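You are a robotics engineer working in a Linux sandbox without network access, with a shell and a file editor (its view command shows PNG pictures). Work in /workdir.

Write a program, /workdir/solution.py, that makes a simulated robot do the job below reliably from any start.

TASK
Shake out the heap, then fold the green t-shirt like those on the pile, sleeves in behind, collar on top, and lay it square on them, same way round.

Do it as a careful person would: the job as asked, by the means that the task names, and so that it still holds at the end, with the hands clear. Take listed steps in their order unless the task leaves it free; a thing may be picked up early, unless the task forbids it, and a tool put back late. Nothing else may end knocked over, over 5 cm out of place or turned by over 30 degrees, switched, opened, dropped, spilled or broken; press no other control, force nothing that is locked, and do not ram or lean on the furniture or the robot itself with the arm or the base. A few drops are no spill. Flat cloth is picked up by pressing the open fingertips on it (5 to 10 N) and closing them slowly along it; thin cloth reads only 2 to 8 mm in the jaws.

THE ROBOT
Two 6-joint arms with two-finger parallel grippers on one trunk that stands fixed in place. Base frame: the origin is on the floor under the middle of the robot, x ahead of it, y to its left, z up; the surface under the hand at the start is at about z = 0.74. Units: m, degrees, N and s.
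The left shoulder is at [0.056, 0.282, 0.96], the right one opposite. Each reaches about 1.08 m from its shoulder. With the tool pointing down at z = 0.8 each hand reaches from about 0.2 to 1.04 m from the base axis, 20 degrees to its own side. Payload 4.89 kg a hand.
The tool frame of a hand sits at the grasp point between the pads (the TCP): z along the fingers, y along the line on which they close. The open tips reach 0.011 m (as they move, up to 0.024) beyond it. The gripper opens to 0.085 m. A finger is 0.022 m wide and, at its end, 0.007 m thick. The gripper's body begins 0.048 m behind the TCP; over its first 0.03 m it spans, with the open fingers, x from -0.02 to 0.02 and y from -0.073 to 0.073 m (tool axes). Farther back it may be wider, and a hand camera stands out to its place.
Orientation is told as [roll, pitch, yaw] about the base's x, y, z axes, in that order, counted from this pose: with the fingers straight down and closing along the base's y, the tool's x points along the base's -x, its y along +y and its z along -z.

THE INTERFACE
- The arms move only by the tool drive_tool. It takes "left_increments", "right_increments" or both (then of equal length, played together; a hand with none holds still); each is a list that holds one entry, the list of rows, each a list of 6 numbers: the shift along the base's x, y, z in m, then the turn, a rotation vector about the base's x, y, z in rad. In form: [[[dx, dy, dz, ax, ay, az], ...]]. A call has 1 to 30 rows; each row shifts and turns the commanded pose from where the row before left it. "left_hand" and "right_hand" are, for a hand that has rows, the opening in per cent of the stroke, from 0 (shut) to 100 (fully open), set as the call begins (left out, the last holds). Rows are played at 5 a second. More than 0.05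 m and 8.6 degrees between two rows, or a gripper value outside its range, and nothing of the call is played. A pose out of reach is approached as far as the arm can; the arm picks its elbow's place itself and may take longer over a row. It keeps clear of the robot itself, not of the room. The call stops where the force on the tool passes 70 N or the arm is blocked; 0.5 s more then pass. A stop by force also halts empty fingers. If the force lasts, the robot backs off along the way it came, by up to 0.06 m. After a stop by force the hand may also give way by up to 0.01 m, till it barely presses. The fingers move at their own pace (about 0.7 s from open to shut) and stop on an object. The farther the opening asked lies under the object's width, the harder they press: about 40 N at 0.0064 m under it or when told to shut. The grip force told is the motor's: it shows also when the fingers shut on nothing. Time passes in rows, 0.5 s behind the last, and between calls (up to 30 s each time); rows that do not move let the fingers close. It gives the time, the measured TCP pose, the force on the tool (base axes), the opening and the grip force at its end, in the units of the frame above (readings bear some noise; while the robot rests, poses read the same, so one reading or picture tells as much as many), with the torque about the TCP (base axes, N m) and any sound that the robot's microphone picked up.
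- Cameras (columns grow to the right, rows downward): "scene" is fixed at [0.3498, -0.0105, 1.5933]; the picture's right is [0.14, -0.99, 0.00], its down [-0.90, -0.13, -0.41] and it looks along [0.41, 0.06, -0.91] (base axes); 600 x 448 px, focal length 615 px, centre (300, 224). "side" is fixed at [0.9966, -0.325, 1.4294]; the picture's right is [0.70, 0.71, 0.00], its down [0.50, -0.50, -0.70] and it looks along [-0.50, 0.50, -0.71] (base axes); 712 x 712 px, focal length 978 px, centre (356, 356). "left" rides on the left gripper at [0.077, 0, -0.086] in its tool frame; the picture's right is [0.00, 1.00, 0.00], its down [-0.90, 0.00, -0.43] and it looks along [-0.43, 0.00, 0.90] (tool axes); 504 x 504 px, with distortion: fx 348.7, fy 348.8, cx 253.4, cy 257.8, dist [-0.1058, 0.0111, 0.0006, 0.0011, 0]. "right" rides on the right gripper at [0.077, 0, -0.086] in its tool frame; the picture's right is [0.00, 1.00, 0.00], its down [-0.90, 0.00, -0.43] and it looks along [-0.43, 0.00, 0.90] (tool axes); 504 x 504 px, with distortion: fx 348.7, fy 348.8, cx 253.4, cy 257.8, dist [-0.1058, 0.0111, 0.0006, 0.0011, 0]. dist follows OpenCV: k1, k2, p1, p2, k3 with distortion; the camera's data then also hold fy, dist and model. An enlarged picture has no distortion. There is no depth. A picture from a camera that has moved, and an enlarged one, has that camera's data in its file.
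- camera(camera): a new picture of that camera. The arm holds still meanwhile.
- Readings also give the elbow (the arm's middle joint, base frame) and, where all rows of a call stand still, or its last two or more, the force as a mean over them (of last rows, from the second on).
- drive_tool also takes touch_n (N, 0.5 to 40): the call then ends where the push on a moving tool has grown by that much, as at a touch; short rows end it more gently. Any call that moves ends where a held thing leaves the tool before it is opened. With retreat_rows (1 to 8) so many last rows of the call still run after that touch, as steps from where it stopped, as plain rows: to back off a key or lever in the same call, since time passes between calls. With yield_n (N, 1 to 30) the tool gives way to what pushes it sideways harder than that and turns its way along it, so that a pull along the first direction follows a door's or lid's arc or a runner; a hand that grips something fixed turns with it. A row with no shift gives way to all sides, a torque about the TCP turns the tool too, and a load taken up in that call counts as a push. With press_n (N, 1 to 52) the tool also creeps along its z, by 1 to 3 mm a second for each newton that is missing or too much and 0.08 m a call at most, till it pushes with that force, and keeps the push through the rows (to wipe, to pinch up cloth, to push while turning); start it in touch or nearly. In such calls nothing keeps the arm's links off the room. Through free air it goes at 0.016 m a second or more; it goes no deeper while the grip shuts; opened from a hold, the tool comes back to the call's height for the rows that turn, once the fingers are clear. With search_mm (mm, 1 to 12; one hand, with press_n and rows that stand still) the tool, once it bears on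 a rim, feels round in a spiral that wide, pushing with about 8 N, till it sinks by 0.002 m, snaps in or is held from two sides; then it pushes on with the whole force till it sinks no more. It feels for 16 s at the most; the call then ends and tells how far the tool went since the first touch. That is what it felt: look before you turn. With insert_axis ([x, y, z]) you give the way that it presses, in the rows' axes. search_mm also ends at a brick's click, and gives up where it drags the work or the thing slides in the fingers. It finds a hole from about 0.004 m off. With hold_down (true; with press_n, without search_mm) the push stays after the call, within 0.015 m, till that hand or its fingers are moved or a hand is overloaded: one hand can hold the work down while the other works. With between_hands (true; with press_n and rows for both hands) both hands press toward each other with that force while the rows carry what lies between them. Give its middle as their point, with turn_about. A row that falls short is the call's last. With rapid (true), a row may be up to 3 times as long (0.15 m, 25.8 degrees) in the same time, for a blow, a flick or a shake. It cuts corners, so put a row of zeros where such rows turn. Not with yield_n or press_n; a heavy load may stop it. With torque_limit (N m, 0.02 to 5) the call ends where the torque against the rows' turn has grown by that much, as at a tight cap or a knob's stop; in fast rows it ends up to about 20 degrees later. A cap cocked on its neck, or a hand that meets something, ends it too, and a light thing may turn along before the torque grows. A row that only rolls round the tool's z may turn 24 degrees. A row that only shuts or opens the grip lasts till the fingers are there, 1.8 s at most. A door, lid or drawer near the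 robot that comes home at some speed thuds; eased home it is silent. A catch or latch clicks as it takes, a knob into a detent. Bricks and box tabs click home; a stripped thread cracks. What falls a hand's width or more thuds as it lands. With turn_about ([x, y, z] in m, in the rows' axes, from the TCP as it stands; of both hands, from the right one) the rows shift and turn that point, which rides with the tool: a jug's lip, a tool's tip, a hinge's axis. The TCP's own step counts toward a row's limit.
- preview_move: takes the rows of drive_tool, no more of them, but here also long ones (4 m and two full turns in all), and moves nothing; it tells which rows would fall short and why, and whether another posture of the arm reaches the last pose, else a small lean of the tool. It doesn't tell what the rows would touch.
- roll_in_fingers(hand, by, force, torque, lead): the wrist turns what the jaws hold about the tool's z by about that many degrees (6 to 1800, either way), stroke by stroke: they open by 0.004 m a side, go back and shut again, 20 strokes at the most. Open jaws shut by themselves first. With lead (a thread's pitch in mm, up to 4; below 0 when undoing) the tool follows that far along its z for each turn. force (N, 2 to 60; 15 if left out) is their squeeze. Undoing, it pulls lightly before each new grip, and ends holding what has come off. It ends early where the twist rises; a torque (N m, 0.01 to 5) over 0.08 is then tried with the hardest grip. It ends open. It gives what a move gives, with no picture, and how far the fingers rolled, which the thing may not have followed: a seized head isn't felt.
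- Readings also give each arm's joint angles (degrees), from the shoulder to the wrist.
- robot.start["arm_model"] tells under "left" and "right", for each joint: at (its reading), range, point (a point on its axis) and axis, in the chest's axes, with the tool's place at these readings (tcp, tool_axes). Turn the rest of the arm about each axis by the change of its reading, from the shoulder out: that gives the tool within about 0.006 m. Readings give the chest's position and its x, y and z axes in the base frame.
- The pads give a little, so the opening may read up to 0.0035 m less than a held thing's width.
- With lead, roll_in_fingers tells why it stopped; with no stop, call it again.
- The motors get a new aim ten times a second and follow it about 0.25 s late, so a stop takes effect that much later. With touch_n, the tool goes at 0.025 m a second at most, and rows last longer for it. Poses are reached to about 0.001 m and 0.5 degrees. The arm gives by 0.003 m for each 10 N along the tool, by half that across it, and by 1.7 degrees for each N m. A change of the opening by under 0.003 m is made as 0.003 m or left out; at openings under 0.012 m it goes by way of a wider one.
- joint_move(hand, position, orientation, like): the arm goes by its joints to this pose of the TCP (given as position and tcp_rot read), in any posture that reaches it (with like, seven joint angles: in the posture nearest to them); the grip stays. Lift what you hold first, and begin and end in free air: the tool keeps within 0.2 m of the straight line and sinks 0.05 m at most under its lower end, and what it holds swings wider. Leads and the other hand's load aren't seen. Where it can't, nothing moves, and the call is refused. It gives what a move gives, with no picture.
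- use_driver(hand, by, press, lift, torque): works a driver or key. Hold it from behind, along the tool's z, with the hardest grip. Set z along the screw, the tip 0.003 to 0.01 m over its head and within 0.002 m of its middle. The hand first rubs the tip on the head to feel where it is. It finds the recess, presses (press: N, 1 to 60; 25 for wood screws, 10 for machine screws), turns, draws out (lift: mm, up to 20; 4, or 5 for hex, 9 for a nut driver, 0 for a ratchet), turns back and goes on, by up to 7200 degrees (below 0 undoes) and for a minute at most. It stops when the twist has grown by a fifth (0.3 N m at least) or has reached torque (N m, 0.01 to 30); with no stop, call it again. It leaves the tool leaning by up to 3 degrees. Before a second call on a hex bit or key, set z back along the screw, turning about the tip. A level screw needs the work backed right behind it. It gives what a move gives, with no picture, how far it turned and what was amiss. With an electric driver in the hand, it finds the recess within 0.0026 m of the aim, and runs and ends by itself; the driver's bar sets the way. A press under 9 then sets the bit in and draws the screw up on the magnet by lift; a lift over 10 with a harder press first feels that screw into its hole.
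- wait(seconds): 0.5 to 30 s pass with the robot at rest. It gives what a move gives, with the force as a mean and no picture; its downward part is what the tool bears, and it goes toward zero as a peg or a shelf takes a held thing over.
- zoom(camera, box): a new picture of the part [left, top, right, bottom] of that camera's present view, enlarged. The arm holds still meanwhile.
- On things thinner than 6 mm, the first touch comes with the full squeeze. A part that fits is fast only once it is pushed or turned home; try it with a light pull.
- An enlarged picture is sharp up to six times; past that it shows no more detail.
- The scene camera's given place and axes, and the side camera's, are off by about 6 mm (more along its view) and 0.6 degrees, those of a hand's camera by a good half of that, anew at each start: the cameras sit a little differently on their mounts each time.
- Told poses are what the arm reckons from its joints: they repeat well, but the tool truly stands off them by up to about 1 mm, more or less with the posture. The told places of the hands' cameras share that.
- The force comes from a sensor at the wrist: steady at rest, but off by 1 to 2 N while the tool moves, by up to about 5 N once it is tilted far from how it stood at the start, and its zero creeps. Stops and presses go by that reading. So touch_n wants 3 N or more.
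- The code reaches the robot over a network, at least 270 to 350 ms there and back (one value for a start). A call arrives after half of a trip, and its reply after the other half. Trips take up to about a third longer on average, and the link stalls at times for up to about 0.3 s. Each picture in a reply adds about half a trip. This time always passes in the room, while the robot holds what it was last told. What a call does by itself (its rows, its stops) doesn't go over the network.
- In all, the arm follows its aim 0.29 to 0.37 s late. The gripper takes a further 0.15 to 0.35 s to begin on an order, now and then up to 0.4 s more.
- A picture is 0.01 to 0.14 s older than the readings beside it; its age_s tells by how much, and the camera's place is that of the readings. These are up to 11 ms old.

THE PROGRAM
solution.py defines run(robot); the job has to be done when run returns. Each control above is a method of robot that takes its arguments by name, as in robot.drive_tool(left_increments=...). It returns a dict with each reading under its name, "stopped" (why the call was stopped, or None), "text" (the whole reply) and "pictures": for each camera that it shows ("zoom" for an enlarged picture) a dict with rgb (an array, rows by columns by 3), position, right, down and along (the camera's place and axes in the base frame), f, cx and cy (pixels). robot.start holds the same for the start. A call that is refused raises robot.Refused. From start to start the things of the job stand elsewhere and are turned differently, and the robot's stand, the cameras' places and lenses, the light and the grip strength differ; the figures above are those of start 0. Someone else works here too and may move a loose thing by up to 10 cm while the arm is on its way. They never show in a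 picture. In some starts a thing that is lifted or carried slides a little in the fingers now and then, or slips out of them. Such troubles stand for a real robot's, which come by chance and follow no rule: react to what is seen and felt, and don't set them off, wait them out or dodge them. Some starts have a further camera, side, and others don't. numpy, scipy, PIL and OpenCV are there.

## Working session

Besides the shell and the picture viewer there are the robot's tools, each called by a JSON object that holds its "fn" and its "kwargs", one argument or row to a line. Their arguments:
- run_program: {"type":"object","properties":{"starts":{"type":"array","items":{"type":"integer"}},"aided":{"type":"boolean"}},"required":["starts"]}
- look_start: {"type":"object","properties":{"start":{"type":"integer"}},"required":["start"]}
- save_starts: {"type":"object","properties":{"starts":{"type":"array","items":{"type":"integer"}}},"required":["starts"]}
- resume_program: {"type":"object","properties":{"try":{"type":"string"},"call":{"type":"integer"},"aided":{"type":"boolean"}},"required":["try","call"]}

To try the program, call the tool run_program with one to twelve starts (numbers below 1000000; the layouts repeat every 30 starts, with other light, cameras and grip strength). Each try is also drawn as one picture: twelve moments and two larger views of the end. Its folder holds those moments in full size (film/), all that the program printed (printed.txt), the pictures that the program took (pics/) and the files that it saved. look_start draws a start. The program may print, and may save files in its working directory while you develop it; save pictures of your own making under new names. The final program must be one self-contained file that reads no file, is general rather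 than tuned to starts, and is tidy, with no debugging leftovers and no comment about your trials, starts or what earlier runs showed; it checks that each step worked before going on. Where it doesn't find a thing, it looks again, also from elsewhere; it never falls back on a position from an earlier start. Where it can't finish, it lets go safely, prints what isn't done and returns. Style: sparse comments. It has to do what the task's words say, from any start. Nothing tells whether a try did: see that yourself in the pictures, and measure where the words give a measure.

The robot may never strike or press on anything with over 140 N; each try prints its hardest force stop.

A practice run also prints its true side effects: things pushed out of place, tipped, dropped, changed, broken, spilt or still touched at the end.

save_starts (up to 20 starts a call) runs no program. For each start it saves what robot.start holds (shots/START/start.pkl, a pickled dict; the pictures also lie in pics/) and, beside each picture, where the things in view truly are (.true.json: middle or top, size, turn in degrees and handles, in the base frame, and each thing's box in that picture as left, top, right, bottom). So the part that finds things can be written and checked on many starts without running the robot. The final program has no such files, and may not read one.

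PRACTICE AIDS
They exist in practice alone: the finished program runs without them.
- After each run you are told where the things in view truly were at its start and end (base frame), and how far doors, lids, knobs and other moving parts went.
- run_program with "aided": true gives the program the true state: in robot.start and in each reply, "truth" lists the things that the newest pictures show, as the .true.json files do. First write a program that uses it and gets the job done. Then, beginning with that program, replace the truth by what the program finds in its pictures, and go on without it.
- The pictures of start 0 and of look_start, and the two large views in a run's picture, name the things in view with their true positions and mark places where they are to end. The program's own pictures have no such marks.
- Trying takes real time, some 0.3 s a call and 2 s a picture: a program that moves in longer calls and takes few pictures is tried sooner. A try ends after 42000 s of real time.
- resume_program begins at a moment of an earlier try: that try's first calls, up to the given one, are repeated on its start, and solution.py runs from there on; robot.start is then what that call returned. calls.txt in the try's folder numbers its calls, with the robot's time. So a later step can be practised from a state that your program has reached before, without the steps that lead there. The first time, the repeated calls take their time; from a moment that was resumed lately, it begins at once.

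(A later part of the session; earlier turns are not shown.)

```bash
cd /workdir && cat src/c_job.py
```

```text
# ---- Handling ----

PARK = {"left": pose([0.5, 0.42], 1.05), "right": pose([0.5, -0.33], 1.05)}
SEARCH = np.array([[0.66, 0.14], [0.62, -0.28], [0.42, 0.1], [0.4, -0.35], [0.85, 0.2], [0.82, -0.25], [0.65, 0.42]])
UPRIGHT = FREE * [8, 8, 8, 1, 1, 1, 1]
OPEN = 0.085
EMPTY = 0.001
HALF_FINGER = 0.011
TOLERANCE = 0.025
TIME_LIMIT = 1000
# The folded sides spring out a little while the shirt hangs, so they are folded in that much farther.
SPRING = 0.004
FOLD_INSET = 0.02
FOLD_OPENING = 0.06
FOLD_SHIFT = (0.021, 0.015)
DRAG = 0.015
PAT_OPENING = 0.063
PATS = ((0.005, 0.014), (0.012, 0.024))


def look_pose(hand, spot, z, height, yaw):
    """Puts the hand's camera over the spot, as far as the arm reaches, and aims it there."""
    base = BASES[HANDS.index(hand)]
    reach = np.sqrt(0.78 ** 2 - (z + height + 0.156 - base[2]) ** 2) + 0.03
    out = spot - 0.03 * direction(yaw) - base[:2]
    eye = base[:2] + out * min(1, reach / np.linalg.norm(out))
    lean = np.degrees(np.arctan((spot - eye) / height)) - (17 if height > 0.5 else 12) * direction(yaw)
    q = pose(eye, z + height, yaw, lean)
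    q[:3] += tool_axes(q) @ [-0.077, 0, 0.086 + TIP]
    return q


def closing_yaw(closing, near=10):
    return near + wrap(heading(closing) - 90 - near, 180)


def reach_along(hand, start, axis, limit):
    """How far from the start a hand gets along the axis within that distance of its base."""
    offset = start - BASES[HANDS.index(hand), :2]
    return np.sqrt(max(0, limit ** 2 - (offset @ left_of(axis)) ** 2)) - offset @ axis


class Hold:
    """Both hands on the cloth, moved as one: turned about the vertical and tilted forward."""

    def __init__(self, arms, splay=0):
        left, right = arms.poses
        self.at, self.z = (left[:2] + right[:2]) / 2, (left[2] + right[2]) / 2
        self.width, self.turn = np.linalg.norm(left[:2] - right[:2]), wrap(heading(left - right) - 90)
        self.tilt, self.splay, self.yaws = 0, splay, arms.poses[:, 5] - self.turn

    def state(self):
        return np.r_[self.at, self.z, self.width, self.turn, self.tilt]

    def to(self, pace=0.047, rows=0, **goal):
        """The legs that lead to the changed state."""
        begin = self.state()
        vars(self).update(goal)
        count = max(1, int(np.ceil(abs(self.turn - begin[4]) / 20)))
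        timing = {"rows": rows / count} if rows else {"pace": pace}
        legs = []
        for x, y, z, width, turn, tilt in np.linspace(begin, self.state(), count + 1)[1:]:
            across = {h: SIDE[h] * direction(turn + 90) for h in HANDS}
            legs.append(timing | {h: (pose([x, y] + width / 2 * across[h], z, yaw + turn,
                                           tilt * direction(turn) - self.splay * across[h]), HELD)
                                  for h, yaw in zip(HANDS, self.yaws)})
        return legs


class Job:
    def __init__(self, robot):
        self.arms = Arms(robot)
        self.spot = SEARCH[0]
        self.edge = self.pile = self.pile_top = self.body = self.last_lay = None
        self.camera_shift = {h: np.zeros(3) for h in HANDS}
        self.shaken = self.turned_up = False
        self.folds = self.misses = 0

    def look(self, hand, spot, z, height, yaw=0):
        other = HANDS[hand == "left"]
        self.arms.move({hand: (look_pose(hand, spot, z, height, yaw), FREE), other: (PARK[other], FREE), "pace": FAST},
                       jaws={hand: OPEN})
        camera = self.arms.picture(hand)
        return View(camera | {"position": camera["position"] + self.camera_shift[hand] * (yaw == 0)}, z)

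    def find(self, hand, pick, guess, z, height):
        """Looks, from other places too, till the thing is seen whole."""
        for spot in (guess, *sorted(SEARCH, key=lambda s: np.linalg.norm(s - guess))):
            for _ in range(3):
                thing = pick(self.look(hand, spot, z, height))
                if thing is None:
                    break
                if thing.whole and np.linalg.norm(thing.centre - spot) < 0.12:
                    return thing
                spot, height = thing.centre, min(0.6, height + 0.05)
        raise Trouble("the %s is not to be seen" % pick.__name__)

    def find_shirt(self):
        shirt = self.find("left", View.shirt, self.spot, TABLE + 0.006 + 0.003 * bool(self.folds), 0.56)
        self.spot = shirt.centre
        return shirt

    def survey(self):
        """Measures the pile and the table's near edge."""
        top = self.find("right", View.pile, SEARCH[1], TABLE + 0.04, 0.55)
        self.edge = top.view.near_edge()
        height = 0.42 + 0.02 * self.misses
        views = [self.look("right", top.centre + [0, shift], top.view.z, height) for shift in (-0.08, 0.08)]
        tops = [view.pile() for view in views]
        if not all(t is not None and t.whole for t in tops):
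            raise Trouble("the pile is not to be seen whole")
        z = height_between(*tops)
        top = View(views[1].camera, z).pile() if TABLE + 0.005 < z < TABLE + 0.15 else None
        if top is None:
            raise Trouble("the views of the pile do not agree")
        self.pile = Pile(top)

    def locate_pile(self):
        """Finds the pile anew, with the camera turned both ways so that its mounting error cancels."""
        self.pile = pile = Pile(self.find("right", View.pile, self.pile.centre, self.pile.z, 0.42))
        tops = [self.look("right", pile.centre, pile.z, 0.4, yaw).pile() for yaw in (-90, 90)]
        if all(top is not None and top.whole for top in tops):
            shift = np.mean([Pile(top).centre for top in tops], 0) - pile.centre
            if np.linalg.norm(shift) > TOLERANCE:
                raise Trouble("the pile has been moved")
            pile.centre += shift
            self.camera_shift["right"][:2] += shift

    def feel_pile(self):
        """The hand's height when its fingertips rest on the pile."""
        arms, q = self.arms, pose(self.pile.centre, self.pile.z + 0.03, heading(self.pile.axis) + 90)
        arms.move({"right": (raised(q, 0.06), LEVEL), "pace": FAST}, {"right": (q, LEVEL)}, jaws={"right": PAT_OPENING})
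        touched = arms.nudge({"right": -0.05 * UP}, 22, touch_n=4)
        height = arms.at["right"][2]
        arms.move({"right": (raised(q, 0.12), FREE), "pace": FAST})
        if not touched or height > self.pile.z + 0.025:
            raise Trouble("the pile is not felt where it is seen")
        return height

    def clear_of_pile(self):
        """The y from which the table is free to the left of the pile and its board."""
        pile = self.pile
        return pile.centre[1] + abs(pile.axis) @ [pile.width / 2 + 0.03, pile.length / 2 + 0.02]

    def within_reach(self, wishes, high):
        """The poses, leaning as the arms need it, in which the fingers come down at the wished places."""
        way = [{h: (raised(wishes[h], high + 0.04) if h in wishes else PARK[h], FREE) for h in HANDS},
               {h: (raised(q, high), UPRIGHT) for h, q in wishes.items()}, {h: (q, LEVEL) for h, q in wishes.items()}]
        aims = {h: q for h, q in zip(HANDS, route(self.arms.poses, way)[-1]) if h in wishes}
        if max(np.linalg.norm(q[:3] - wishes[h][:3]) for h, q in aims.items()) > 0.008:
            raise Trouble("the cloth is out of reach")
        return {h: raised(q, HALF_FINGER * np.sin(np.radians(np.hypot(*q[3:5])))) for h, q in aims.items()}

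    def pinch(self, wishes, opening, shirt=None, gather=None, least=EMPTY, force=7, high=0.1):
        """Pinches the cloth with each hand at its pose; with a shirt given, first sees that it has not moved."""
        arms, aims = self.arms, self.within_reach(wishes, high)
        idle = {h: (PARK[h], FREE) for h in HANDS if h not in wishes}
        for q in aims.values():
            q[:2] += 0.006 * q[3:5] / max(np.hypot(*q[3:5]), 10)
        arms.move({h: (raised(q, high), FREE) for h, q in aims.items()} | idle | {"pace": FAST},
                  jaws={h: opening for h in aims})
        for hand, q in aims.items() if shirt is not None and self.misses < 2 else ():
            view = View(arms.picture(hand), shirt.view.z)
            near = view.seen & (np.linalg.norm(GRID - q[:2], axis=-1) < 0.05)
            if (view.green != shirt.cloth)[near].sum() > 0.3 * near.sum():
                raise Trouble("the shirt has been moved")
        for attempt in range(3):
            arms.move(*[{"rows": 3}][:attempt], {h: (raised(q, 0.03), LEVEL) for h, q in aims.items()} | {"pace": 0.06},
                      {h: (raised(q, 0.008), LEVEL) for h, q in aims.items()} | {"rows": 2},
                      jaws={h: opening + 0.008 * attempt for h in aims})
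            arms.nudge({h: np.r_[q[:2] - arms.at[h][:2], -0.004] for h, q in aims.items()}, 2, 1, press_n=force)
            shut = {h: 0 for h in aims}
            if gather:
                arms.nudge({h: np.r_[gather[h], 0] for h in aims}, 4, 1, jaws=shut, press_n=force)
            if max(arms.opening(h) for h in aims) > 0.015:
                arms.nudge({}, 1, jaws=shut, press_n=force)
            aims = {h: q for h, q in aims.items() if arms.opening(h) < (least if attempt == 0 else EMPTY)}
            if not aims:
                return
        raise Trouble("the fingers do not get hold of the cloth")

    def forget(self):
        """Drops what was known of how the shirt lay, as it is lifted."""
        self.folds, self.last_lay, self.turned_up = 0, None, False

    def check_grip(self):
        if min(self.arms.opening(h) for h in HANDS) < EMPTY:
            raise Trouble("the cloth slipped out of the fingers")

    def carry(self, *legs):
        self.arms.move(*legs)
        self.check_grip()

    def let_go(self, opening, back=0.0):
        """Opens the hands and takes those that are low out of the cloth, first back along the fingers."""
        out = {h: raised(q, 0.02 if back else 0.07) - np.r_[back * tool_axes(q)[:, 2], 0, 0, 0]
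               for h, q in self.arms.at.items() if q[2] < TABLE + 0.2}
        self.arms.move({"rows": 3}, {h: (q, HELD) for h, q in out.items()},
                       {h: (raised(q, 0.1), FREE * [3, 3, 3, 1, 1, 1, 1]) for h, q in out.items()} | {"pace": FAST},
                       jaws={h: opening for h in HANDS})

    def draw_aside(self, hand):
        """Lets the shirt hang from one hand and draws it out on the free part of the table."""
        arms, other = self.arms, HANDS[hand == "left"]
        x, y = max(self.edge + 0.2, 0.62), self.clear_of_pile() + 0.12
        start, end = np.array([[x, y], [x, y + 0.42]])[::SIDE[hand]]
        q, free = arms.at[hand], arms.at[other]
        arms.move({"rows": 3}, {other: (pose(free, max(free[2], 0.92), free[5], free[3:5]), HELD)},
                  {other: (PARK[other], FREE), "pace": FAST}, jaws={other: OPEN})
        self.forget()
        self.spot = (start + end) / 2
        arms.move({hand: (pose(q, 1.25, q[5]), FREE), other: (PARK[other], FREE), "pace": 0.07},
                  {hand: (pose(start, 1.25, q[5]), FREE), "pace": 0.07}, {"rows": 3},
                  {hand: (pose(end, TABLE + 0.03, q[5]), HELD)})
        self.let_go(0.045)

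    def put_down(self):
        """Frees the hands after a mishap, laying down what one of them still holds."""
        for hand, q in self.arms.at.items():
            if EMPTY < self.arms.opening(hand) < 0.02 and q[2] > TABLE + 0.04:
                return self.draw_aside(hand)
        self.let_go(0.045)

    def fetch(self, guess):
        """Takes the shirt with the nearer hand, from the pile too, and draws it out on the free table."""
        pile, hand = self.pile, "right" if guess[1] < max(0, self.clear_of_pile()) else "left"
        shirt = self.find(hand, View.shirt, guess, pile.z + 0.01, 0.5)
        distance, depth = pile.distance(shirt.points), CELL * ndi.distance_transform_edt(shirt.mask)[shirt.mask]
        on_pile = (distance < -0.025) & (depth > 0.012)
        if on_pile.any():
            places = shirt.points[on_pile]
            point, z = places[np.argmax(pile.offsets(places) @ [1, 0.5])], pile.z + 0.025
        else:
            room = np.min([depth, distance - 0.035, shirt.points[:, 0] - self.edge], axis=0)
            point, z = shirt.points[np.argmax(room)], TABLE + 0.025
        self.pinch({hand: pose(point, z, heading(pile.axis))}, 0.03)
        self.draw_aside(hand)

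    def stretch(self, hold):
        """Draws the hands apart till the cloth between them is taut."""
        arms, across = self.arms, np.r_[direction(hold.turn + 90), 0]
        room = max(0, 0.56 - hold.width) / 2
        arms.nudge({h: SIDE[h] * room * across for h in HANDS}, int(room / 0.01) + 1, touch_n=3.3)
        self.check_grip()
        hold.width = np.linalg.norm(arms.at["left"][:3] - arms.at["right"][:3]) - 0.012

    def ends_to_take(self, shirt, hem):
        """Two ends of the cloth, each with the way the fingers are to close."""
        if hem is not None and self.misses < 3:
            across = unit(hem[0] - hem[1])
            reach = shirt.points @ across
            cuts = (reach.max() - 0.025, reach.min() + 0.025)
            return [(shirt.points[abs(reach - cut) < 0.004].mean(0), left_of(across)) for cut in cuts]
        ends = [(tip - 0.006 * outward, outward) for tip, outward in shirt.corners()
                if self.pile.distance(tip) > 0.06 and tip[0] > self.edge + 0.02]
        pairs = [(a, b) for a, b in itertools.combinations(ends, 2) if np.linalg.norm(a[0] - b[0]) > 0.1]
        if not pairs:
            raise Trouble("the shirt shows no corners to take")
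        if self.last_lay is None:
            pairs.sort(key=lambda pair: -np.linalg.norm(pair[0][0] - pair[1][0]))
        else:
            # What hung lowest is a true corner; it is taken with the newer of the last two.
            way, kept = self.last_lay
            pairs = [sorted(pair, key=lambda end: end[0] @ way) for pair in pairs]
            pairs.sort(key=lambda pair: pair[0][0] @ way + np.linalg.norm(pair[1][0] - kept))
        return pairs[self.misses // 2 % len(pairs)]

    def shake_out(self, shirt, hem):
        """Takes the shirt by two ends, shakes it and draws it out on the table, face up if its face is known."""
        ends = self.ends_to_take(shirt, hem)
        left, right = sorted(ends, key=lambda end: -end[0] @ direction(50))
        faces_robot = hem is not None and ((left[0] - right[0]) @ (hem[0] - hem[1]) > 0) == shirt.face_up
        near = 10 + 0.8 * wrap(heading(left[0] - right[0]) - 90) * (hem is not None)
        self.pinch({h: pose(point, TABLE + 0.003, closing_yaw(closing, near))
                    for h, (point, closing) in zip(HANDS, (left, right))}, 0.042, shirt, high=0.16)
        free = self.clear_of_pile()
        if faces_robot:
            start, turn, way = np.array([max(self.edge + 0.05, 0.5), max(free + 0.27, 0.02)]), 0, direction(0)
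        else:
            start, turn, way = np.array([max(self.edge + 0.19, 0.66), max(free + 0.08, 0.02)]), -100, direction(80)
        hold = Hold(self.arms)
        self.forget()
        self.carry(*hold.to(z=0.85), *hold.to(0.07, z=1.0, turn=0.7 * hold.turn),
                   *hold.to(0.07, at=np.array([min(start[0], 0.7), max(start[1], free + 0.1)]), z=1.12, turn=-10))
        self.stretch(hold)
        taut, legs = hold.width, []
        for _ in range(2):
            legs += hold.to(rows=1, z=1.19, width=taut) + [{"rows": 1}]
            legs += hold.to(rows=1, z=1.09, width=0.9 * taut) + [{"rows": 1}]
        self.carry(*legs, *hold.to(rows=4 + abs(turn + 10) / 22, at=start, turn=turn, width=0.92 * taut))
        self.carry(*[leg for run, z in ((0.01, 1.04), (0.31, 0.765)) for leg in hold.to(at=start + run * way, z=z)])
        self.shaken, self.turned_up, self.spot = True, hem is not None, start + 0.17 * way
        self.last_lay = way, self.arms.at["left" if left is ends[0] else "right"][:2]
        self.let_go(0.045)

    def spread(self, shirt, hem):
        """Takes the shirt by its hem's corners and lays it flat, the collar away from the robot."""
        across = unit(hem[0] - hem[1])
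        axis, opening = -left_of(across), 0.034
        self.pinch({h: pose(corner - SIDE[h] * (opening / 2 - 0.002) * across + 0.007 * axis, TABLE + 0.003, heading(axis))
                    for h, corner in zip(HANDS, hem)}, opening, shirt,
                   gather={h: -SIDE[h] * (opening / 2 - 0.003) * across for h in HANDS})
        hold = Hold(self.arms)
        self.forget()
        near = max(self.edge + 0.025, 0.48)
        y = max(self.clear_of_pile() + (0.2 if self.pile.centre[0] < near + 0.145 else 0.24), 0.0)
        far = near + min(0.36, reach_along("right", np.array([near, y - hold.width / 2]), direction(0), 1.01))
        self.carry(*hold.to(at=hold.at + 0.02 * axis, z=0.84),
                   *hold.to(0.07, at=hold.at + 0.06 * axis, z=1.0, turn=0.85 * hold.turn),
                   *hold.to(0.07, at=(3 * hold.at + [far - 0.18, y]) / 4, z=1.15, turn=0.75 * hold.turn, tilt=9),
                   *hold.to(0.07, at=np.array([far - 0.18, y]), z=1.19, turn=0, tilt=35), {"rows": 3})
        # The swing throws the collar out beyond the hands' reach.
        swing = ((far, 1.19, 3), (far, 1.165, 1), (far - 0.03, 1.08, 1), (far - 0.1, 0.99, 1))
        self.carry(*[leg for x, z, rows in swing for leg in hold.to(rows=rows, at=np.array([x, y]), z=z)],
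                   *hold.to(0.07, at=np.array([near + 0.12, y]), z=0.86, tilt=31),
                   *hold.to(at=np.array([near + 0.03, y]), z=0.775, tilt=26),
                   *hold.to(0.03, at=np.array([near, y]), z=0.757, tilt=25))
        self.spot = np.array([near + 0.21, y])
        self.let_go(0.04, back=0.03)

    def is_spread(self, shirt, hem):
        """Whether the shirt lies flat at its full length, square to the robot and clear of the pile."""
        across = hem[0] - hem[1]
        axis = -left_of(unit(across))
        collar, darkness = shirt.collar(axis)
        offset = collar - hem.mean(0)
        return (shirt.face_up and axis[0] > 0.95 and darkness > 0.02 and offset @ axis > 1.28 * np.linalg.norm(across)
                and abs(offset @ left_of(axis)) < 0.03 and hem[:, 0].min() > self.edge
                and self.pile.distance(shirt.points).min() > 0.01)

    def is_folded(self, shirt):
        """Whether the sides that were folded under run straight beside the collar, with nothing sticking out."""
        axis = shirt.long_axis()
        collar, darkness = shirt.collar(axis)
        length = -shirt.span(collar, axis)[0]
        if not (shirt.face_up and darkness > 0.015 and axis[0] > 0.9 and length > 1.9 * self.pile.length):
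            return False
        levels = np.linspace(0.04, length - 0.025, 12)
        reach = np.array([shirt.span(collar - k * axis, left_of(axis)) for k in levels])[:, ::-1] * [1, -1]
        errors = reach[:, :self.folds] - (self.pile.width / 2 - SPRING)
        return -0.045 < errors.sum(1).min() and errors.sum(1).max() < 0.03 and abs(errors).max() < 0.045

    def fold_side(self, shirt, axis):
        """Folds the next side under, sleeve and all: lifts it along the fold line and lays it down outward."""
        side = -1 if self.folds else 1
        collar = shirt.collar(axis)[0]
        waist = collar + (shirt.span(collar, axis)[0] + 0.05) * axis
        edges = shirt.span(waist, left_of(axis))
        if not self.folds:
            self.body = np.ptp(edges)
        waist = waist + (edges[0] + self.body / 2) * left_of(axis)
        axis = unit(collar - waist)
        outward = side * left_of(axis)
        waist = waist + (self.pile.width / 2 - SPRING - 0.004 * (side > 0)) * outward
        low, high = shirt.span(waist, axis, 0.01)
        low = max(low + 0.009, (self.edge + 0.012 - waist[0]) / axis[0])
        self.pinch({h: pose(waist + k * axis, TABLE + 0.003, heading(axis)) for h, k in zip(HANDS, (high - 0.014, low))},
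                   0.036, shirt)
        grips = dict(self.arms.at)

        def leg(inward, height, tilt, pace):
            return {h: (pose(q[:2] - inward * outward, TABLE + height, q[5], q[3:5] - tilt * outward), HELD)
                    for h, q in grips.items()} | {"pace": pace}

        self.carry(leg(0.02, 0.05, 0, 0.047), leg(0.12, 0.15, 0, 0.047), {"rows": 2}, leg(0.09, 0.13, 8, 0.035),
                   leg(0.04, 0.055, 21, 0.035), leg(-0.003, 0.017, 25, 0.02))
        self.folds += 1
        self.let_go(0.028, back=0.035)

    def stack(self, strip):
        """Picks the strip up where it is to fold, so that it doubles, and lays it on the pile."""
        self.locate_pile()
        pile, top, axis = self.pile, self.feel_pile(), strip.long_axis()
        fold = strip.collar(axis)[0] - (pile.length + 0.002) * axis
        fold, axis, width = strip.middle_line(fold, axis, np.linspace(-0.16, 0.16, 12))
        across = {h: SIDE[h] * left_of(axis) for h in HANDS}
        self.pinch({h: pose(fold + (width / 2 - FOLD_INSET) * across[h], TABLE + 0.007, heading(axis) - 90 * SIDE[h],
                            -8 * across[h]) for h in HANDS}, FOLD_OPENING, strip, least=0.005, force=8)
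        hold = Hold(self.arms, splay=18)
        self.forget()
        tilt = np.clip(300 * (np.linalg.norm(pile.centre - BASES[1, :2]) - 0.365), 0, 30)
        near = pile.centre - (pile.length / 2 - np.interp(tilt, [0, 30], FOLD_SHIFT)) * pile.axis
        far = min(pile.length + DRAG, reach_along("left", near + hold.width / 2 * left_of(pile.axis), pile.axis, 1.085))
        reach = np.linalg.norm(near + far * pile.axis + hold.width / 2 * left_of(pile.axis) - BASES[0, :2])
        far_tilt = min(25, tilt + 10) + np.interp(reach, [1.03, 1.08], [0, 23])
        self.carry(*hold.to(at=hold.at + 0.005 * axis, z=0.8), *hold.to(at=hold.at + 0.01 * axis, z=0.95),
                   *hold.to(z=top + 0.247, tilt=10),
                   *hold.to(at=near + far * pile.axis, z=top + 0.237, turn=heading(pile.axis), tilt=far_tilt), {"rows": 2})
        self.carry(*hold.to(0.03, at=near + (far - 0.005) * pile.axis, z=top + 0.197),
                   *hold.to(0.03, at=near + (far - 0.04) * pile.axis, z=top + 0.169),
                   *hold.to(0.035, at=near + 0.045 * pile.axis, z=top + 0.055, tilt=0.9 * tilt),
                   *hold.to(0.02, at=near + 0.008 * pile.axis, z=top + 0.031, tilt=tilt))
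        self.spot, self.pile_top = pile.centre, top
        self.let_go(0.03 if tilt > 20 else 0.055, back=0.04)

    def pat(self, along, depth):
        """Pushes both sides of the folded shirt inward, to that depth inside the pile's edges."""
        pile = self.pile
        outward = {h: SIDE[h] * left_of(pile.axis) for h in HANDS}
        aims = self.within_reach({h: pose(pile.centre + along * pile.axis + (pile.width / 2 + HALF_FINGER - depth) * outward[h],
                                          self.pile_top + 0.004, heading(pile.axis) - 90 * SIDE[h], -8 * outward[h])
                                  for h in HANDS}, 0.12)

        def leg(out, height, weight, pace):
            return {h: (raised(q, height) + np.r_[out * outward[h], 0, 0, 0, 0], weight) for h, q in aims.items()} | {"pace": pace}

        self.arms.move(leg(depth + 0.045, 0.12, FREE, FAST), jaws={h: PAT_OPENING for h in HANDS})
        self.arms.move(leg(depth + 0.045, 0.002, LEVEL, 0.05), leg(0.005, 0, LEVEL, 0.014), leg(0, 0, LEVEL, 0.01), {"rows": 1})
        self.arms.move(leg(depth + 0.03, 0.003, LEVEL, 0.02), leg(depth + 0.045, 0.13, UPRIGHT, 0.07))

    def square_up(self):
        """Pats in the sides where they stand out over the pile; returns the shirt as it then lies."""
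        pile = self.pile
        for allowed, depth in (*PATS, (np.inf, 0)):
            packet = self.find("right", View.shirt, pile.centre, pile.z + 0.028, 0.42)
            along, across = pile.offsets(packet.points).T
            over = abs(across) - pile.width / 2
            if not allowed < np.percentile(over, 99.5) < 0.05:
                return packet
            self.pat(np.clip(along[over > allowed].mean() - 0.01, -0.05, 0.038), depth)

    def flaw(self, packet):
        """What is amiss with the shirt on the pile, if anything."""
        pile, view = self.pile, packet.view
        low, high = np.percentile(pile.offsets(packet.points), [0.5, 99.5], axis=0)
        collar, darkness = packet.collar(pile.axis)
        bare = view.seen & (np.linalg.norm(view.chroma - pile.colour, axis=-1) < 0.17)
        if abs(high - low - pile.size).max() > TOLERANCE:
            return "the shirt is not folded to the pile's size"
        if max(abs([high, -low] - pile.size / 2).max(), bare.sum() * CELL ** 2 / 2 / pile.length) > TOLERANCE:
            return "the shirt is off the pile's edges"
        if packet.area < 0.8 * np.prod(high - low):
            return "the shirt is not folded square"
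        sides = np.array([packet.span(pile.centre + k * pile.axis, left_of(pile.axis))
                          for k in np.linspace(low[0] + 0.02, high[0] - 0.02, 20)]) * [-1, 1]
        if (sides.max(0) - np.median(sides, 0)).max() > 0.018:
            return "a part of the shirt sticks out"
        if not packet.face_up or darkness < 0.01 or abs(pile.offsets(collar)[1] - (high + low)[1] / 2) > 0.03:
            return "the collar is not in the middle on top"
        return None

    def step(self):
        """Does what the shirt needs next, as the pictures show it; tells whether that was to lay it on the pile."""
        if self.pile is None:
            self.survey()
        shirt = self.find_shirt()
        astray = self.pile.distance(shirt.points).min() < -0.025 or shirt.centre[1] < self.clear_of_pile()
        if astray or self.misses in (5, 8):
            self.fetch(shirt.centre)
            return False
        if self.folds and (self.misses > 2 or not self.is_folded(shirt)):
            self.folds = 0
        if self.folds == 2:
            self.stack(shirt)
            return True
        hem = None if self.folds else shirt.hem()
        axis = shirt.long_axis() if hem is None else -left_of(unit(hem[0] - hem[1]))
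        # A shirt that was just laid face up may have its collar end lying over the print.
        face_up = hem is not None and self.shaken and (shirt.face_up or self.turned_up)
        if self.folds or (face_up and self.misses < 2 and self.is_spread(shirt, hem)):
            self.fold_side(shirt, axis)
        elif face_up and self.misses < 4 and -60 < heading(axis) < 110:
            self.spread(shirt, hem)
        else:
            self.shake_out(shirt, hem)
        return False

    def do(self):
        """Works till the shirt lies neatly on the pile; returns what is left undone, if anything."""
        undone = "the shirt is not folded"
        while self.misses < 10 and self.arms.reading["t"] < TIME_LIMIT:
            try:
                if self.step():
                    undone = self.flaw(self.square_up())
                    if undone is None or self.arms.reading["t"] > TIME_LIMIT / 2:
                        break
                    print("Folding it anew:", undone)
                    undone = "the shirt is not folded"
                self.misses = 0
            except (Trouble, self.arms.robot.Refused) as trouble:
                print("Trying again:", trouble)
                self.misses += 1
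                try:
                    self.put_down()
                except (Trouble, self.arms.robot.Refused):
                    self.arms.nudge({}, 4, jaws={h: OPEN for h in HANDS})
        return undone


def run(robot):
    undone = Job(robot).do()
    print("Done: the shirt lies folded on the pile." if undone is None else "Not done: %s." % undone)
```

```bash
cd /workdir && cat src/a_arm.py
```

```text
"""Shakes out a t-shirt, folds it and lays it on the pile of folded ones."""
import itertools

import cv2
import numpy as np
from scipy import ndimage as ndi
from scipy.spatial.transform import Rotation

HANDS = ("left", "right")
SIDE = {"left": 1, "right": -1}
UP = np.array([0.0, 0.0, 1.0])
TOOL_DOWN = np.diag([-1.0, 1.0, -1.0])
TABLE = 0.74
TIP = 0.022
FAST = 0.12


class Trouble(Exception):
    """A step did not work out."""


def unit(v):
    return np.asarray(v, float) / np.linalg.norm(v)


def heading(v):
    return np.degrees(np.arctan2(v[1], v[0]))


def direction(degrees):
    return np.array([np.cos(np.radians(degrees)), np.sin(np.radians(degrees))])


def left_of(v):
    return np.array([-v[1], v[0]])


def wrap(degrees, period=360):
    return (degrees + period / 2) % period - period / 2


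# ---- Arm model and path planning ----
# A pose is (x, y, z, lean x, lean y, yaw): the fingertips' place, the angles by which
# the fingers point toward +x and +y, and the turn about them.

BASES = np.array([[0.06, 0.42, 0.96], [0.06, -0.42, 0.96]])
BALLS = np.array([.015, .027, .027, .035, .027, .043, .043, .043, .045, .045, .045, .045, .045,
                  .045, .045, .042, .042, .042, .042, .058, .058, .058, .053, .053, .053, .053,
                  .062, .065, .07])
STEP = np.array([0.01, 0.01, 0.01, 5.0, 5.0, 5.0])
FREE = np.array([0.7, 0.7, 0.7, 0.3, 0.3, 0.2, 0.0])
HELD = np.array([12.0, 12.0, 12.0, 0.5, 0.5, 0.4, 0.0])
LEVEL = np.array([30.0, 30.0, 30.0, 0.5, 0.5, 1.2, 300.0])
EXACT = np.array([30.0, 30.0, 30.0, 30.0, 30.0, 30.0, 0.0])


def tool_axes(q):
    flat = q.reshape(-1, 6)
    lean = Rotation.from_rotvec(flat[:, [4, 3, 3]] * [1, -1, 0], degrees=True)
    yaw = Rotation.from_rotvec(flat[:, 5:] * UP, degrees=True)
    return ((lean * yaw).as_matrix() @ TOOL_DOWN).reshape(q.shape[:-1] + (3, 3))


def measured_pose(reading, hand):
    turn = Rotation.from_euler("xyz", reading[hand + "_tcp_rot"], degrees=True)
    fingers = turn.apply(-UP)
    tip = np.array(reading[hand + "_position"]) + TIP * fingers
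    sideways = np.hypot(*fingers[:2]) + 1e-9
    lean = fingers[:2] / sideways * np.degrees(np.arctan2(sideways, -fingers[2]))
    yaw = (Rotation.from_rotvec([-lean[1], lean[0], 0], degrees=True) * turn).as_rotvec(degrees=True)[2]
    ahead = arm_heading(hand, tip)
    return np.r_[tip, lean, ahead + wrap(yaw - ahead)]


def arm_heading(hand, point):
    return heading(point[:2] - BASES[HANDS.index(hand), :2]) + 10 * SIDE[hand]


def arm_shape(q):
    """For poses (..., 2, 6): tool axes, stretch of the arms, wrist rolls and balls that cover them."""
    axes = tool_axes(q)
    x, y, z = axes[..., 0], axes[..., 1], axes[..., 2]
    tip = q[..., :3]
    wrist = tip - (0.242 + TIP) * z
    out = wrist - BASES
    sides = np.array([1, -1])
    offset = np.arcsin(np.minimum(1, 0.134 / np.hypot(out[..., 0], out[..., 1])))
    azimuth = np.arctan2(out[..., 1], out[..., 0]) + sides * offset
    normal = np.stack([-np.sin(azimuth), np.cos(azimuth), 0 * azimuth], -1)
    inward = -sides[:, None] * normal
    link = np.cross(z, normal)
    bend = np.linalg.norm(link, axis=-1)
    link /= bend[..., None]
    roll = np.degrees(np.arctan2((np.cross(link, x) * z).sum(-1), -(x * link).sum(-1)))
    roll = wrap(roll - q[..., 5] + np.degrees(azimuth)) + q[..., 5] - np.degrees(azimuth)
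    joint = wrist - 0.1 * link - 0.134 * inward
    stretch = np.linalg.norm(joint - BASES, axis=-1)
    line = (joint - BASES) / stretch[..., None]
    span = np.clip(stretch, 0.1, 0.812)[..., None]
    along = (span ** 2 + 0.425 ** 2 - 0.392 ** 2) / (2 * span)
    upper = along * line + np.sqrt(np.maximum(0, 0.425 ** 2 - along ** 2)) * np.cross(line, normal)
    elbow = BASES + upper
    balls = [tip - 0.02 * z, tip - 0.075 * z + 0.035 * y, tip - 0.075 * z - 0.035 * y,
             tip - 0.118 * z + 0.08 * x, tip - 0.14 * z - 0.05 * x]
    balls += [wrist + k * z for k in (0.135, 0.09, 0.045, -0.02)]
    balls += [wrist - k * link for k in (-0.01, 0.05, 0.11)]
    balls += [joint + k * inward for k in (0.09, 0.04, -0.013)]
    balls += [joint + k * (elbow - joint) for k in (0.17, 0.36, 0.55, 0.74)]
    balls += [elbow + k * inward for k in (0.027, 0.09, 0.147)]
    balls += [BASES + k * upper + 0.138 * inward for k in (0.82, 0.64, 0.46, 0.28)]
    balls += [BASES + 0.15 * inward, BASES + 0.05 * inward, BASES - 0.09 * UP + 0 * inward]
    return axes, stretch, roll, bend, np.stack(balls, -2)


def distances(a, b):
    squares = (a * a).sum(-1)[..., None] + (b * b).sum(-1)[..., None, :] - 2 * a @ b.swapaxes(-1, -2)
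    return np.sqrt(np.maximum(squares, 0))


def gaps(balls):
    """Gaps between the arms, between each hand and its own upper arm, and to the camera's mast."""
    between = distances(balls[..., 0, :, :], balls[..., 1, :, :]) - BALLS - BALLS[:, None]
    own = distances(balls[..., :12, :], balls[..., 23:, :]) - BALLS[23:] - BALLS[:12, None]
    mast = np.hypot(balls[..., 0] - 0.02, balls[..., 1]) - BALLS - 0.04
    return np.concatenate([g.reshape(balls.shape[:-3] + (-1,)) for g in (between, own, mast)], -1)


def faults(q, level):
    """How far poses are from being reachable, clear of the table and clear of each other."""
    axes, stretch, roll, bend, balls = arm_shape(q)
    low = (balls[..., 1:, 2] - BALLS[1:]).min(-1)
    tight = np.linalg.norm(balls[..., 9, :2] - BASES[:, :2], axis=-1)
    over = np.concatenate([700 * (stretch - 0.79), 700 * (0.17 - stretch), 700 * (0.2 - tight), abs(roll) - 160,
                           900 * (TABLE + 0.012 - low), 60 * (0.45 - bend)], -1)
    crowd = 500 * np.sqrt((np.maximum(0, 0.05 - gaps(balls)) ** 2).sum(-1))
    return np.concatenate([np.maximum(0, over), crowd[..., None], level * axes[..., 2, 1]], -1)


def relax(wish, weight, guess):
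    """The poses (n, 2, 6) nearest to the wished ones that the arms can take, and their cost."""
    n = len(wish)
    pull = weight[..., :6].reshape(n, 12).copy()
    pull[0] = 1e3
    slope = np.kron(np.diff(np.eye(n), axis=0), np.diag(np.tile([1.0, 1.0, 1.0, 1.2, 1.2, 1.0], 2)))
    spring = np.diag(pull.ravel() ** 2) + slope.T @ slope
    probes = np.vstack([np.zeros(12), 0.02 * np.eye(12)])[:, None]

    def poses(shift):
        return wish + shift.reshape(shift.shape[:-1] + (2, 6)) * STEP

    def residual(shift):
        return faults(poses(shift), weight[..., 6]) * (np.arange(n) > 0)[:, None]

    def cost(shift):
        return shift.ravel() @ spring @ shift.ravel() + (residual(shift) ** 2).sum()

    shift, damping = ((guess - wish) / STEP).reshape(n, 12), 1.0
    best = cost(shift)
    for _ in range(40):
        if best < 0.05:
            break
        r = residual(shift + probes)
        jacobian = (r[1:] - r[0]).transpose(1, 2, 0) / 0.02
        matrix, gradient = spring.copy(), spring @ shift.ravel()
        for i, j in enumerate(jacobian):
            block = slice(12 * i, 12 * i + 12)
            matrix[block, block] += j.T @ j
            gradient[block] += j.T @ r[0, i]
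        for _ in range(7):
            trial = shift - np.linalg.solve(matrix + damping * np.eye(12 * n), gradient).reshape(n, 12)
            value = cost(trial)
            if value < best:
                break
            damping = 5 * damping + 0.1
        else:
            break
        gain, shift, best, damping = best - value, trial, value, damping / 4
        if gain < 0.004 * best:
            break
    return poses(shift), best


def is_safe(poses):
    """Whether no pose is much nearer to a limit than allowed, or than the first one is."""
    excess = faults(poses, 0).max(-1)
    return excess.max() < max(14, excess[0] + 2)


def route(start, legs):
    """Poses, one a row, through the legs.

    A leg maps hands to (pose, weights) and may give its "pace" (m a row) or its "rows".
    """
    wish, weight, timing = [start], [np.stack([EXACT] * 2)], []
    firm = np.stack([HELD] * 2)
    for leg in legs:
        begin = wish[-1]
        goal = np.stack([leg[h][0] if h in leg else begin[i] for i, h in enumerate(HANDS)])
        loose = firm
        firm = np.stack([leg[h][1] if h in leg else firm[i] for i, h in enumerate(HANDS)])
        count = max(1, int(np.ceil(abs((goal - begin) / STEP / [8, 8, 8, 4, 4, 6]).max())))
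        for k in range(1, count + 1):
            wish.append(begin + (goal - begin) * k / count)
            weight.append(firm if k == count else np.minimum(firm, loose))
            timing.append((leg.get("pace", FAST if "rows" in leg else 0.047), leg.get("rows", 0) / count))
    wish, weight, found = np.array(wish), np.array(weight), []
    for lean in (None, [[0, 0], [0, 0]], [[0, -35], [0, 15]]):
        guess = wish.copy()
        if lean is not None:
            guess[1:, :, 3:5] = lean
        knots, cost = relax(wish, weight, guess)
        found.append((cost + 1e4 * (not is_safe(rows_along(knots, timing))), knots))
        if found[-1][0] < 12 * len(wish):
            break
    cost, knots = min(found, key=lambda entry: entry[0])
    if cost >= 1e4:
        raise Trouble("the arms cannot take that way")
    return rows_along(knots, timing)


def steps_between(poses):
    """The TCPs' shifts and turns from pose to pose."""
    axes = tool_axes(poses)
    turns = axes[1:] @ axes[:-1].swapaxes(-1, -2)
    turns = Rotation.from_matrix(turns.reshape(-1, 3, 3)).as_rotvec().reshape(-1, 2, 3)
    return np.concatenate([np.diff(poses[..., :3] - TIP * axes[..., 2], axis=0), turns], -1)


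def rows_along(knots, timing):
    """Poses, one a row, that run along the knots."""
    steps = steps_between(knots)
    shift = np.linalg.norm(steps[..., :3], axis=-1).max(1)
    turn = np.degrees(np.linalg.norm(steps[..., 3:], axis=-1)).max(1)
    pace, least = np.array(timing).T
    need = np.max([shift / pace, turn / np.where(pace > 0.05, 15.0, 7.8), least + 1e-6], axis=0)
    clock = np.r_[0, np.cumsum(need)]
    times = np.linspace(0, clock[-1], max(1, int(np.ceil(clock[-1] - 0.01))) + 1)
    flat = knots.reshape(len(knots), 12)
    return np.stack([np.interp(times, clock, column) for column in flat.T], -1).reshape(-1, 2, 6)


def pose(point, z, yaw=0.0, lean=(0.0, 0.0)):
    return np.r_[point[:2], z, lean, yaw]


def raised(q, height):
    return q + np.r_[0, 0, height, 0, 0, 0]


class Arms:
    def __init__(self, robot):
        self.robot = robot
        self.note(robot.start)

    def note(self, reading):
        self.reading = reading
        self.poses = np.stack([measured_pose(reading, h) for h in HANDS])
        self.at = dict(zip(HANDS, self.poses))

    def opening(self, hand):
        return self.reading[hand + "_opening"]

    def play(self, poses, jaws, **options):
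        """Runs through the poses; jaws maps hands to openings in m."""
        rows = steps_between(poses)
        used = [h for i, h in enumerate(HANDS) if h in jaws or abs(rows[:, i].cumsum(0)).max() > 5e-4] or HANDS
        if np.linalg.norm(rows[..., :3], axis=-1).max() > 0.0495 or np.linalg.norm(rows[..., 3:], axis=-1).max() > 0.149:
            options["rapid"] = True
        for first in range(0, len(rows), 30):
            call = {h + "_increments": [rows[first:first + 30, HANDS.index(h)].tolist()] for h in used}
            if first == 0:
                call.update({h + "_hand": min(100.0, w / 0.00085) for h, w in jaws.items()})
            self.note(self.robot.drive_tool(**call, **options))
            if self.reading["stopped"]:
                break
        return self.reading["stopped"]

    def move(self, *legs, jaws=None):
        poses = route(self.poses, legs)
        stopped = self.play(poses, jaws or {})
        if stopped:
            raise Trouble(stopped)
        if np.linalg.norm(self.poses[:, :3] - poses[-1, :, :3], axis=-1).max() > 0.02:
            raise Trouble("a hand fell short of its aim")

    def nudge(self, shifts, rows, rest=0, jaws=None, **options):
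        """Shifts hands in a straight line, for moves that end by touch or that press."""
        shift = np.array([np.r_[shifts.get(h, np.zeros(3)), 0, 0, 0] for h in HANDS])
        parts = np.minimum(1, np.arange(rows + rest + 1) / rows)
        return self.play(self.poses + parts[:, None, None] * shift, jaws or {}, **options)

    def picture(self, camera):
        return self.robot.camera(camera=camera)["pictures"][camera]
```

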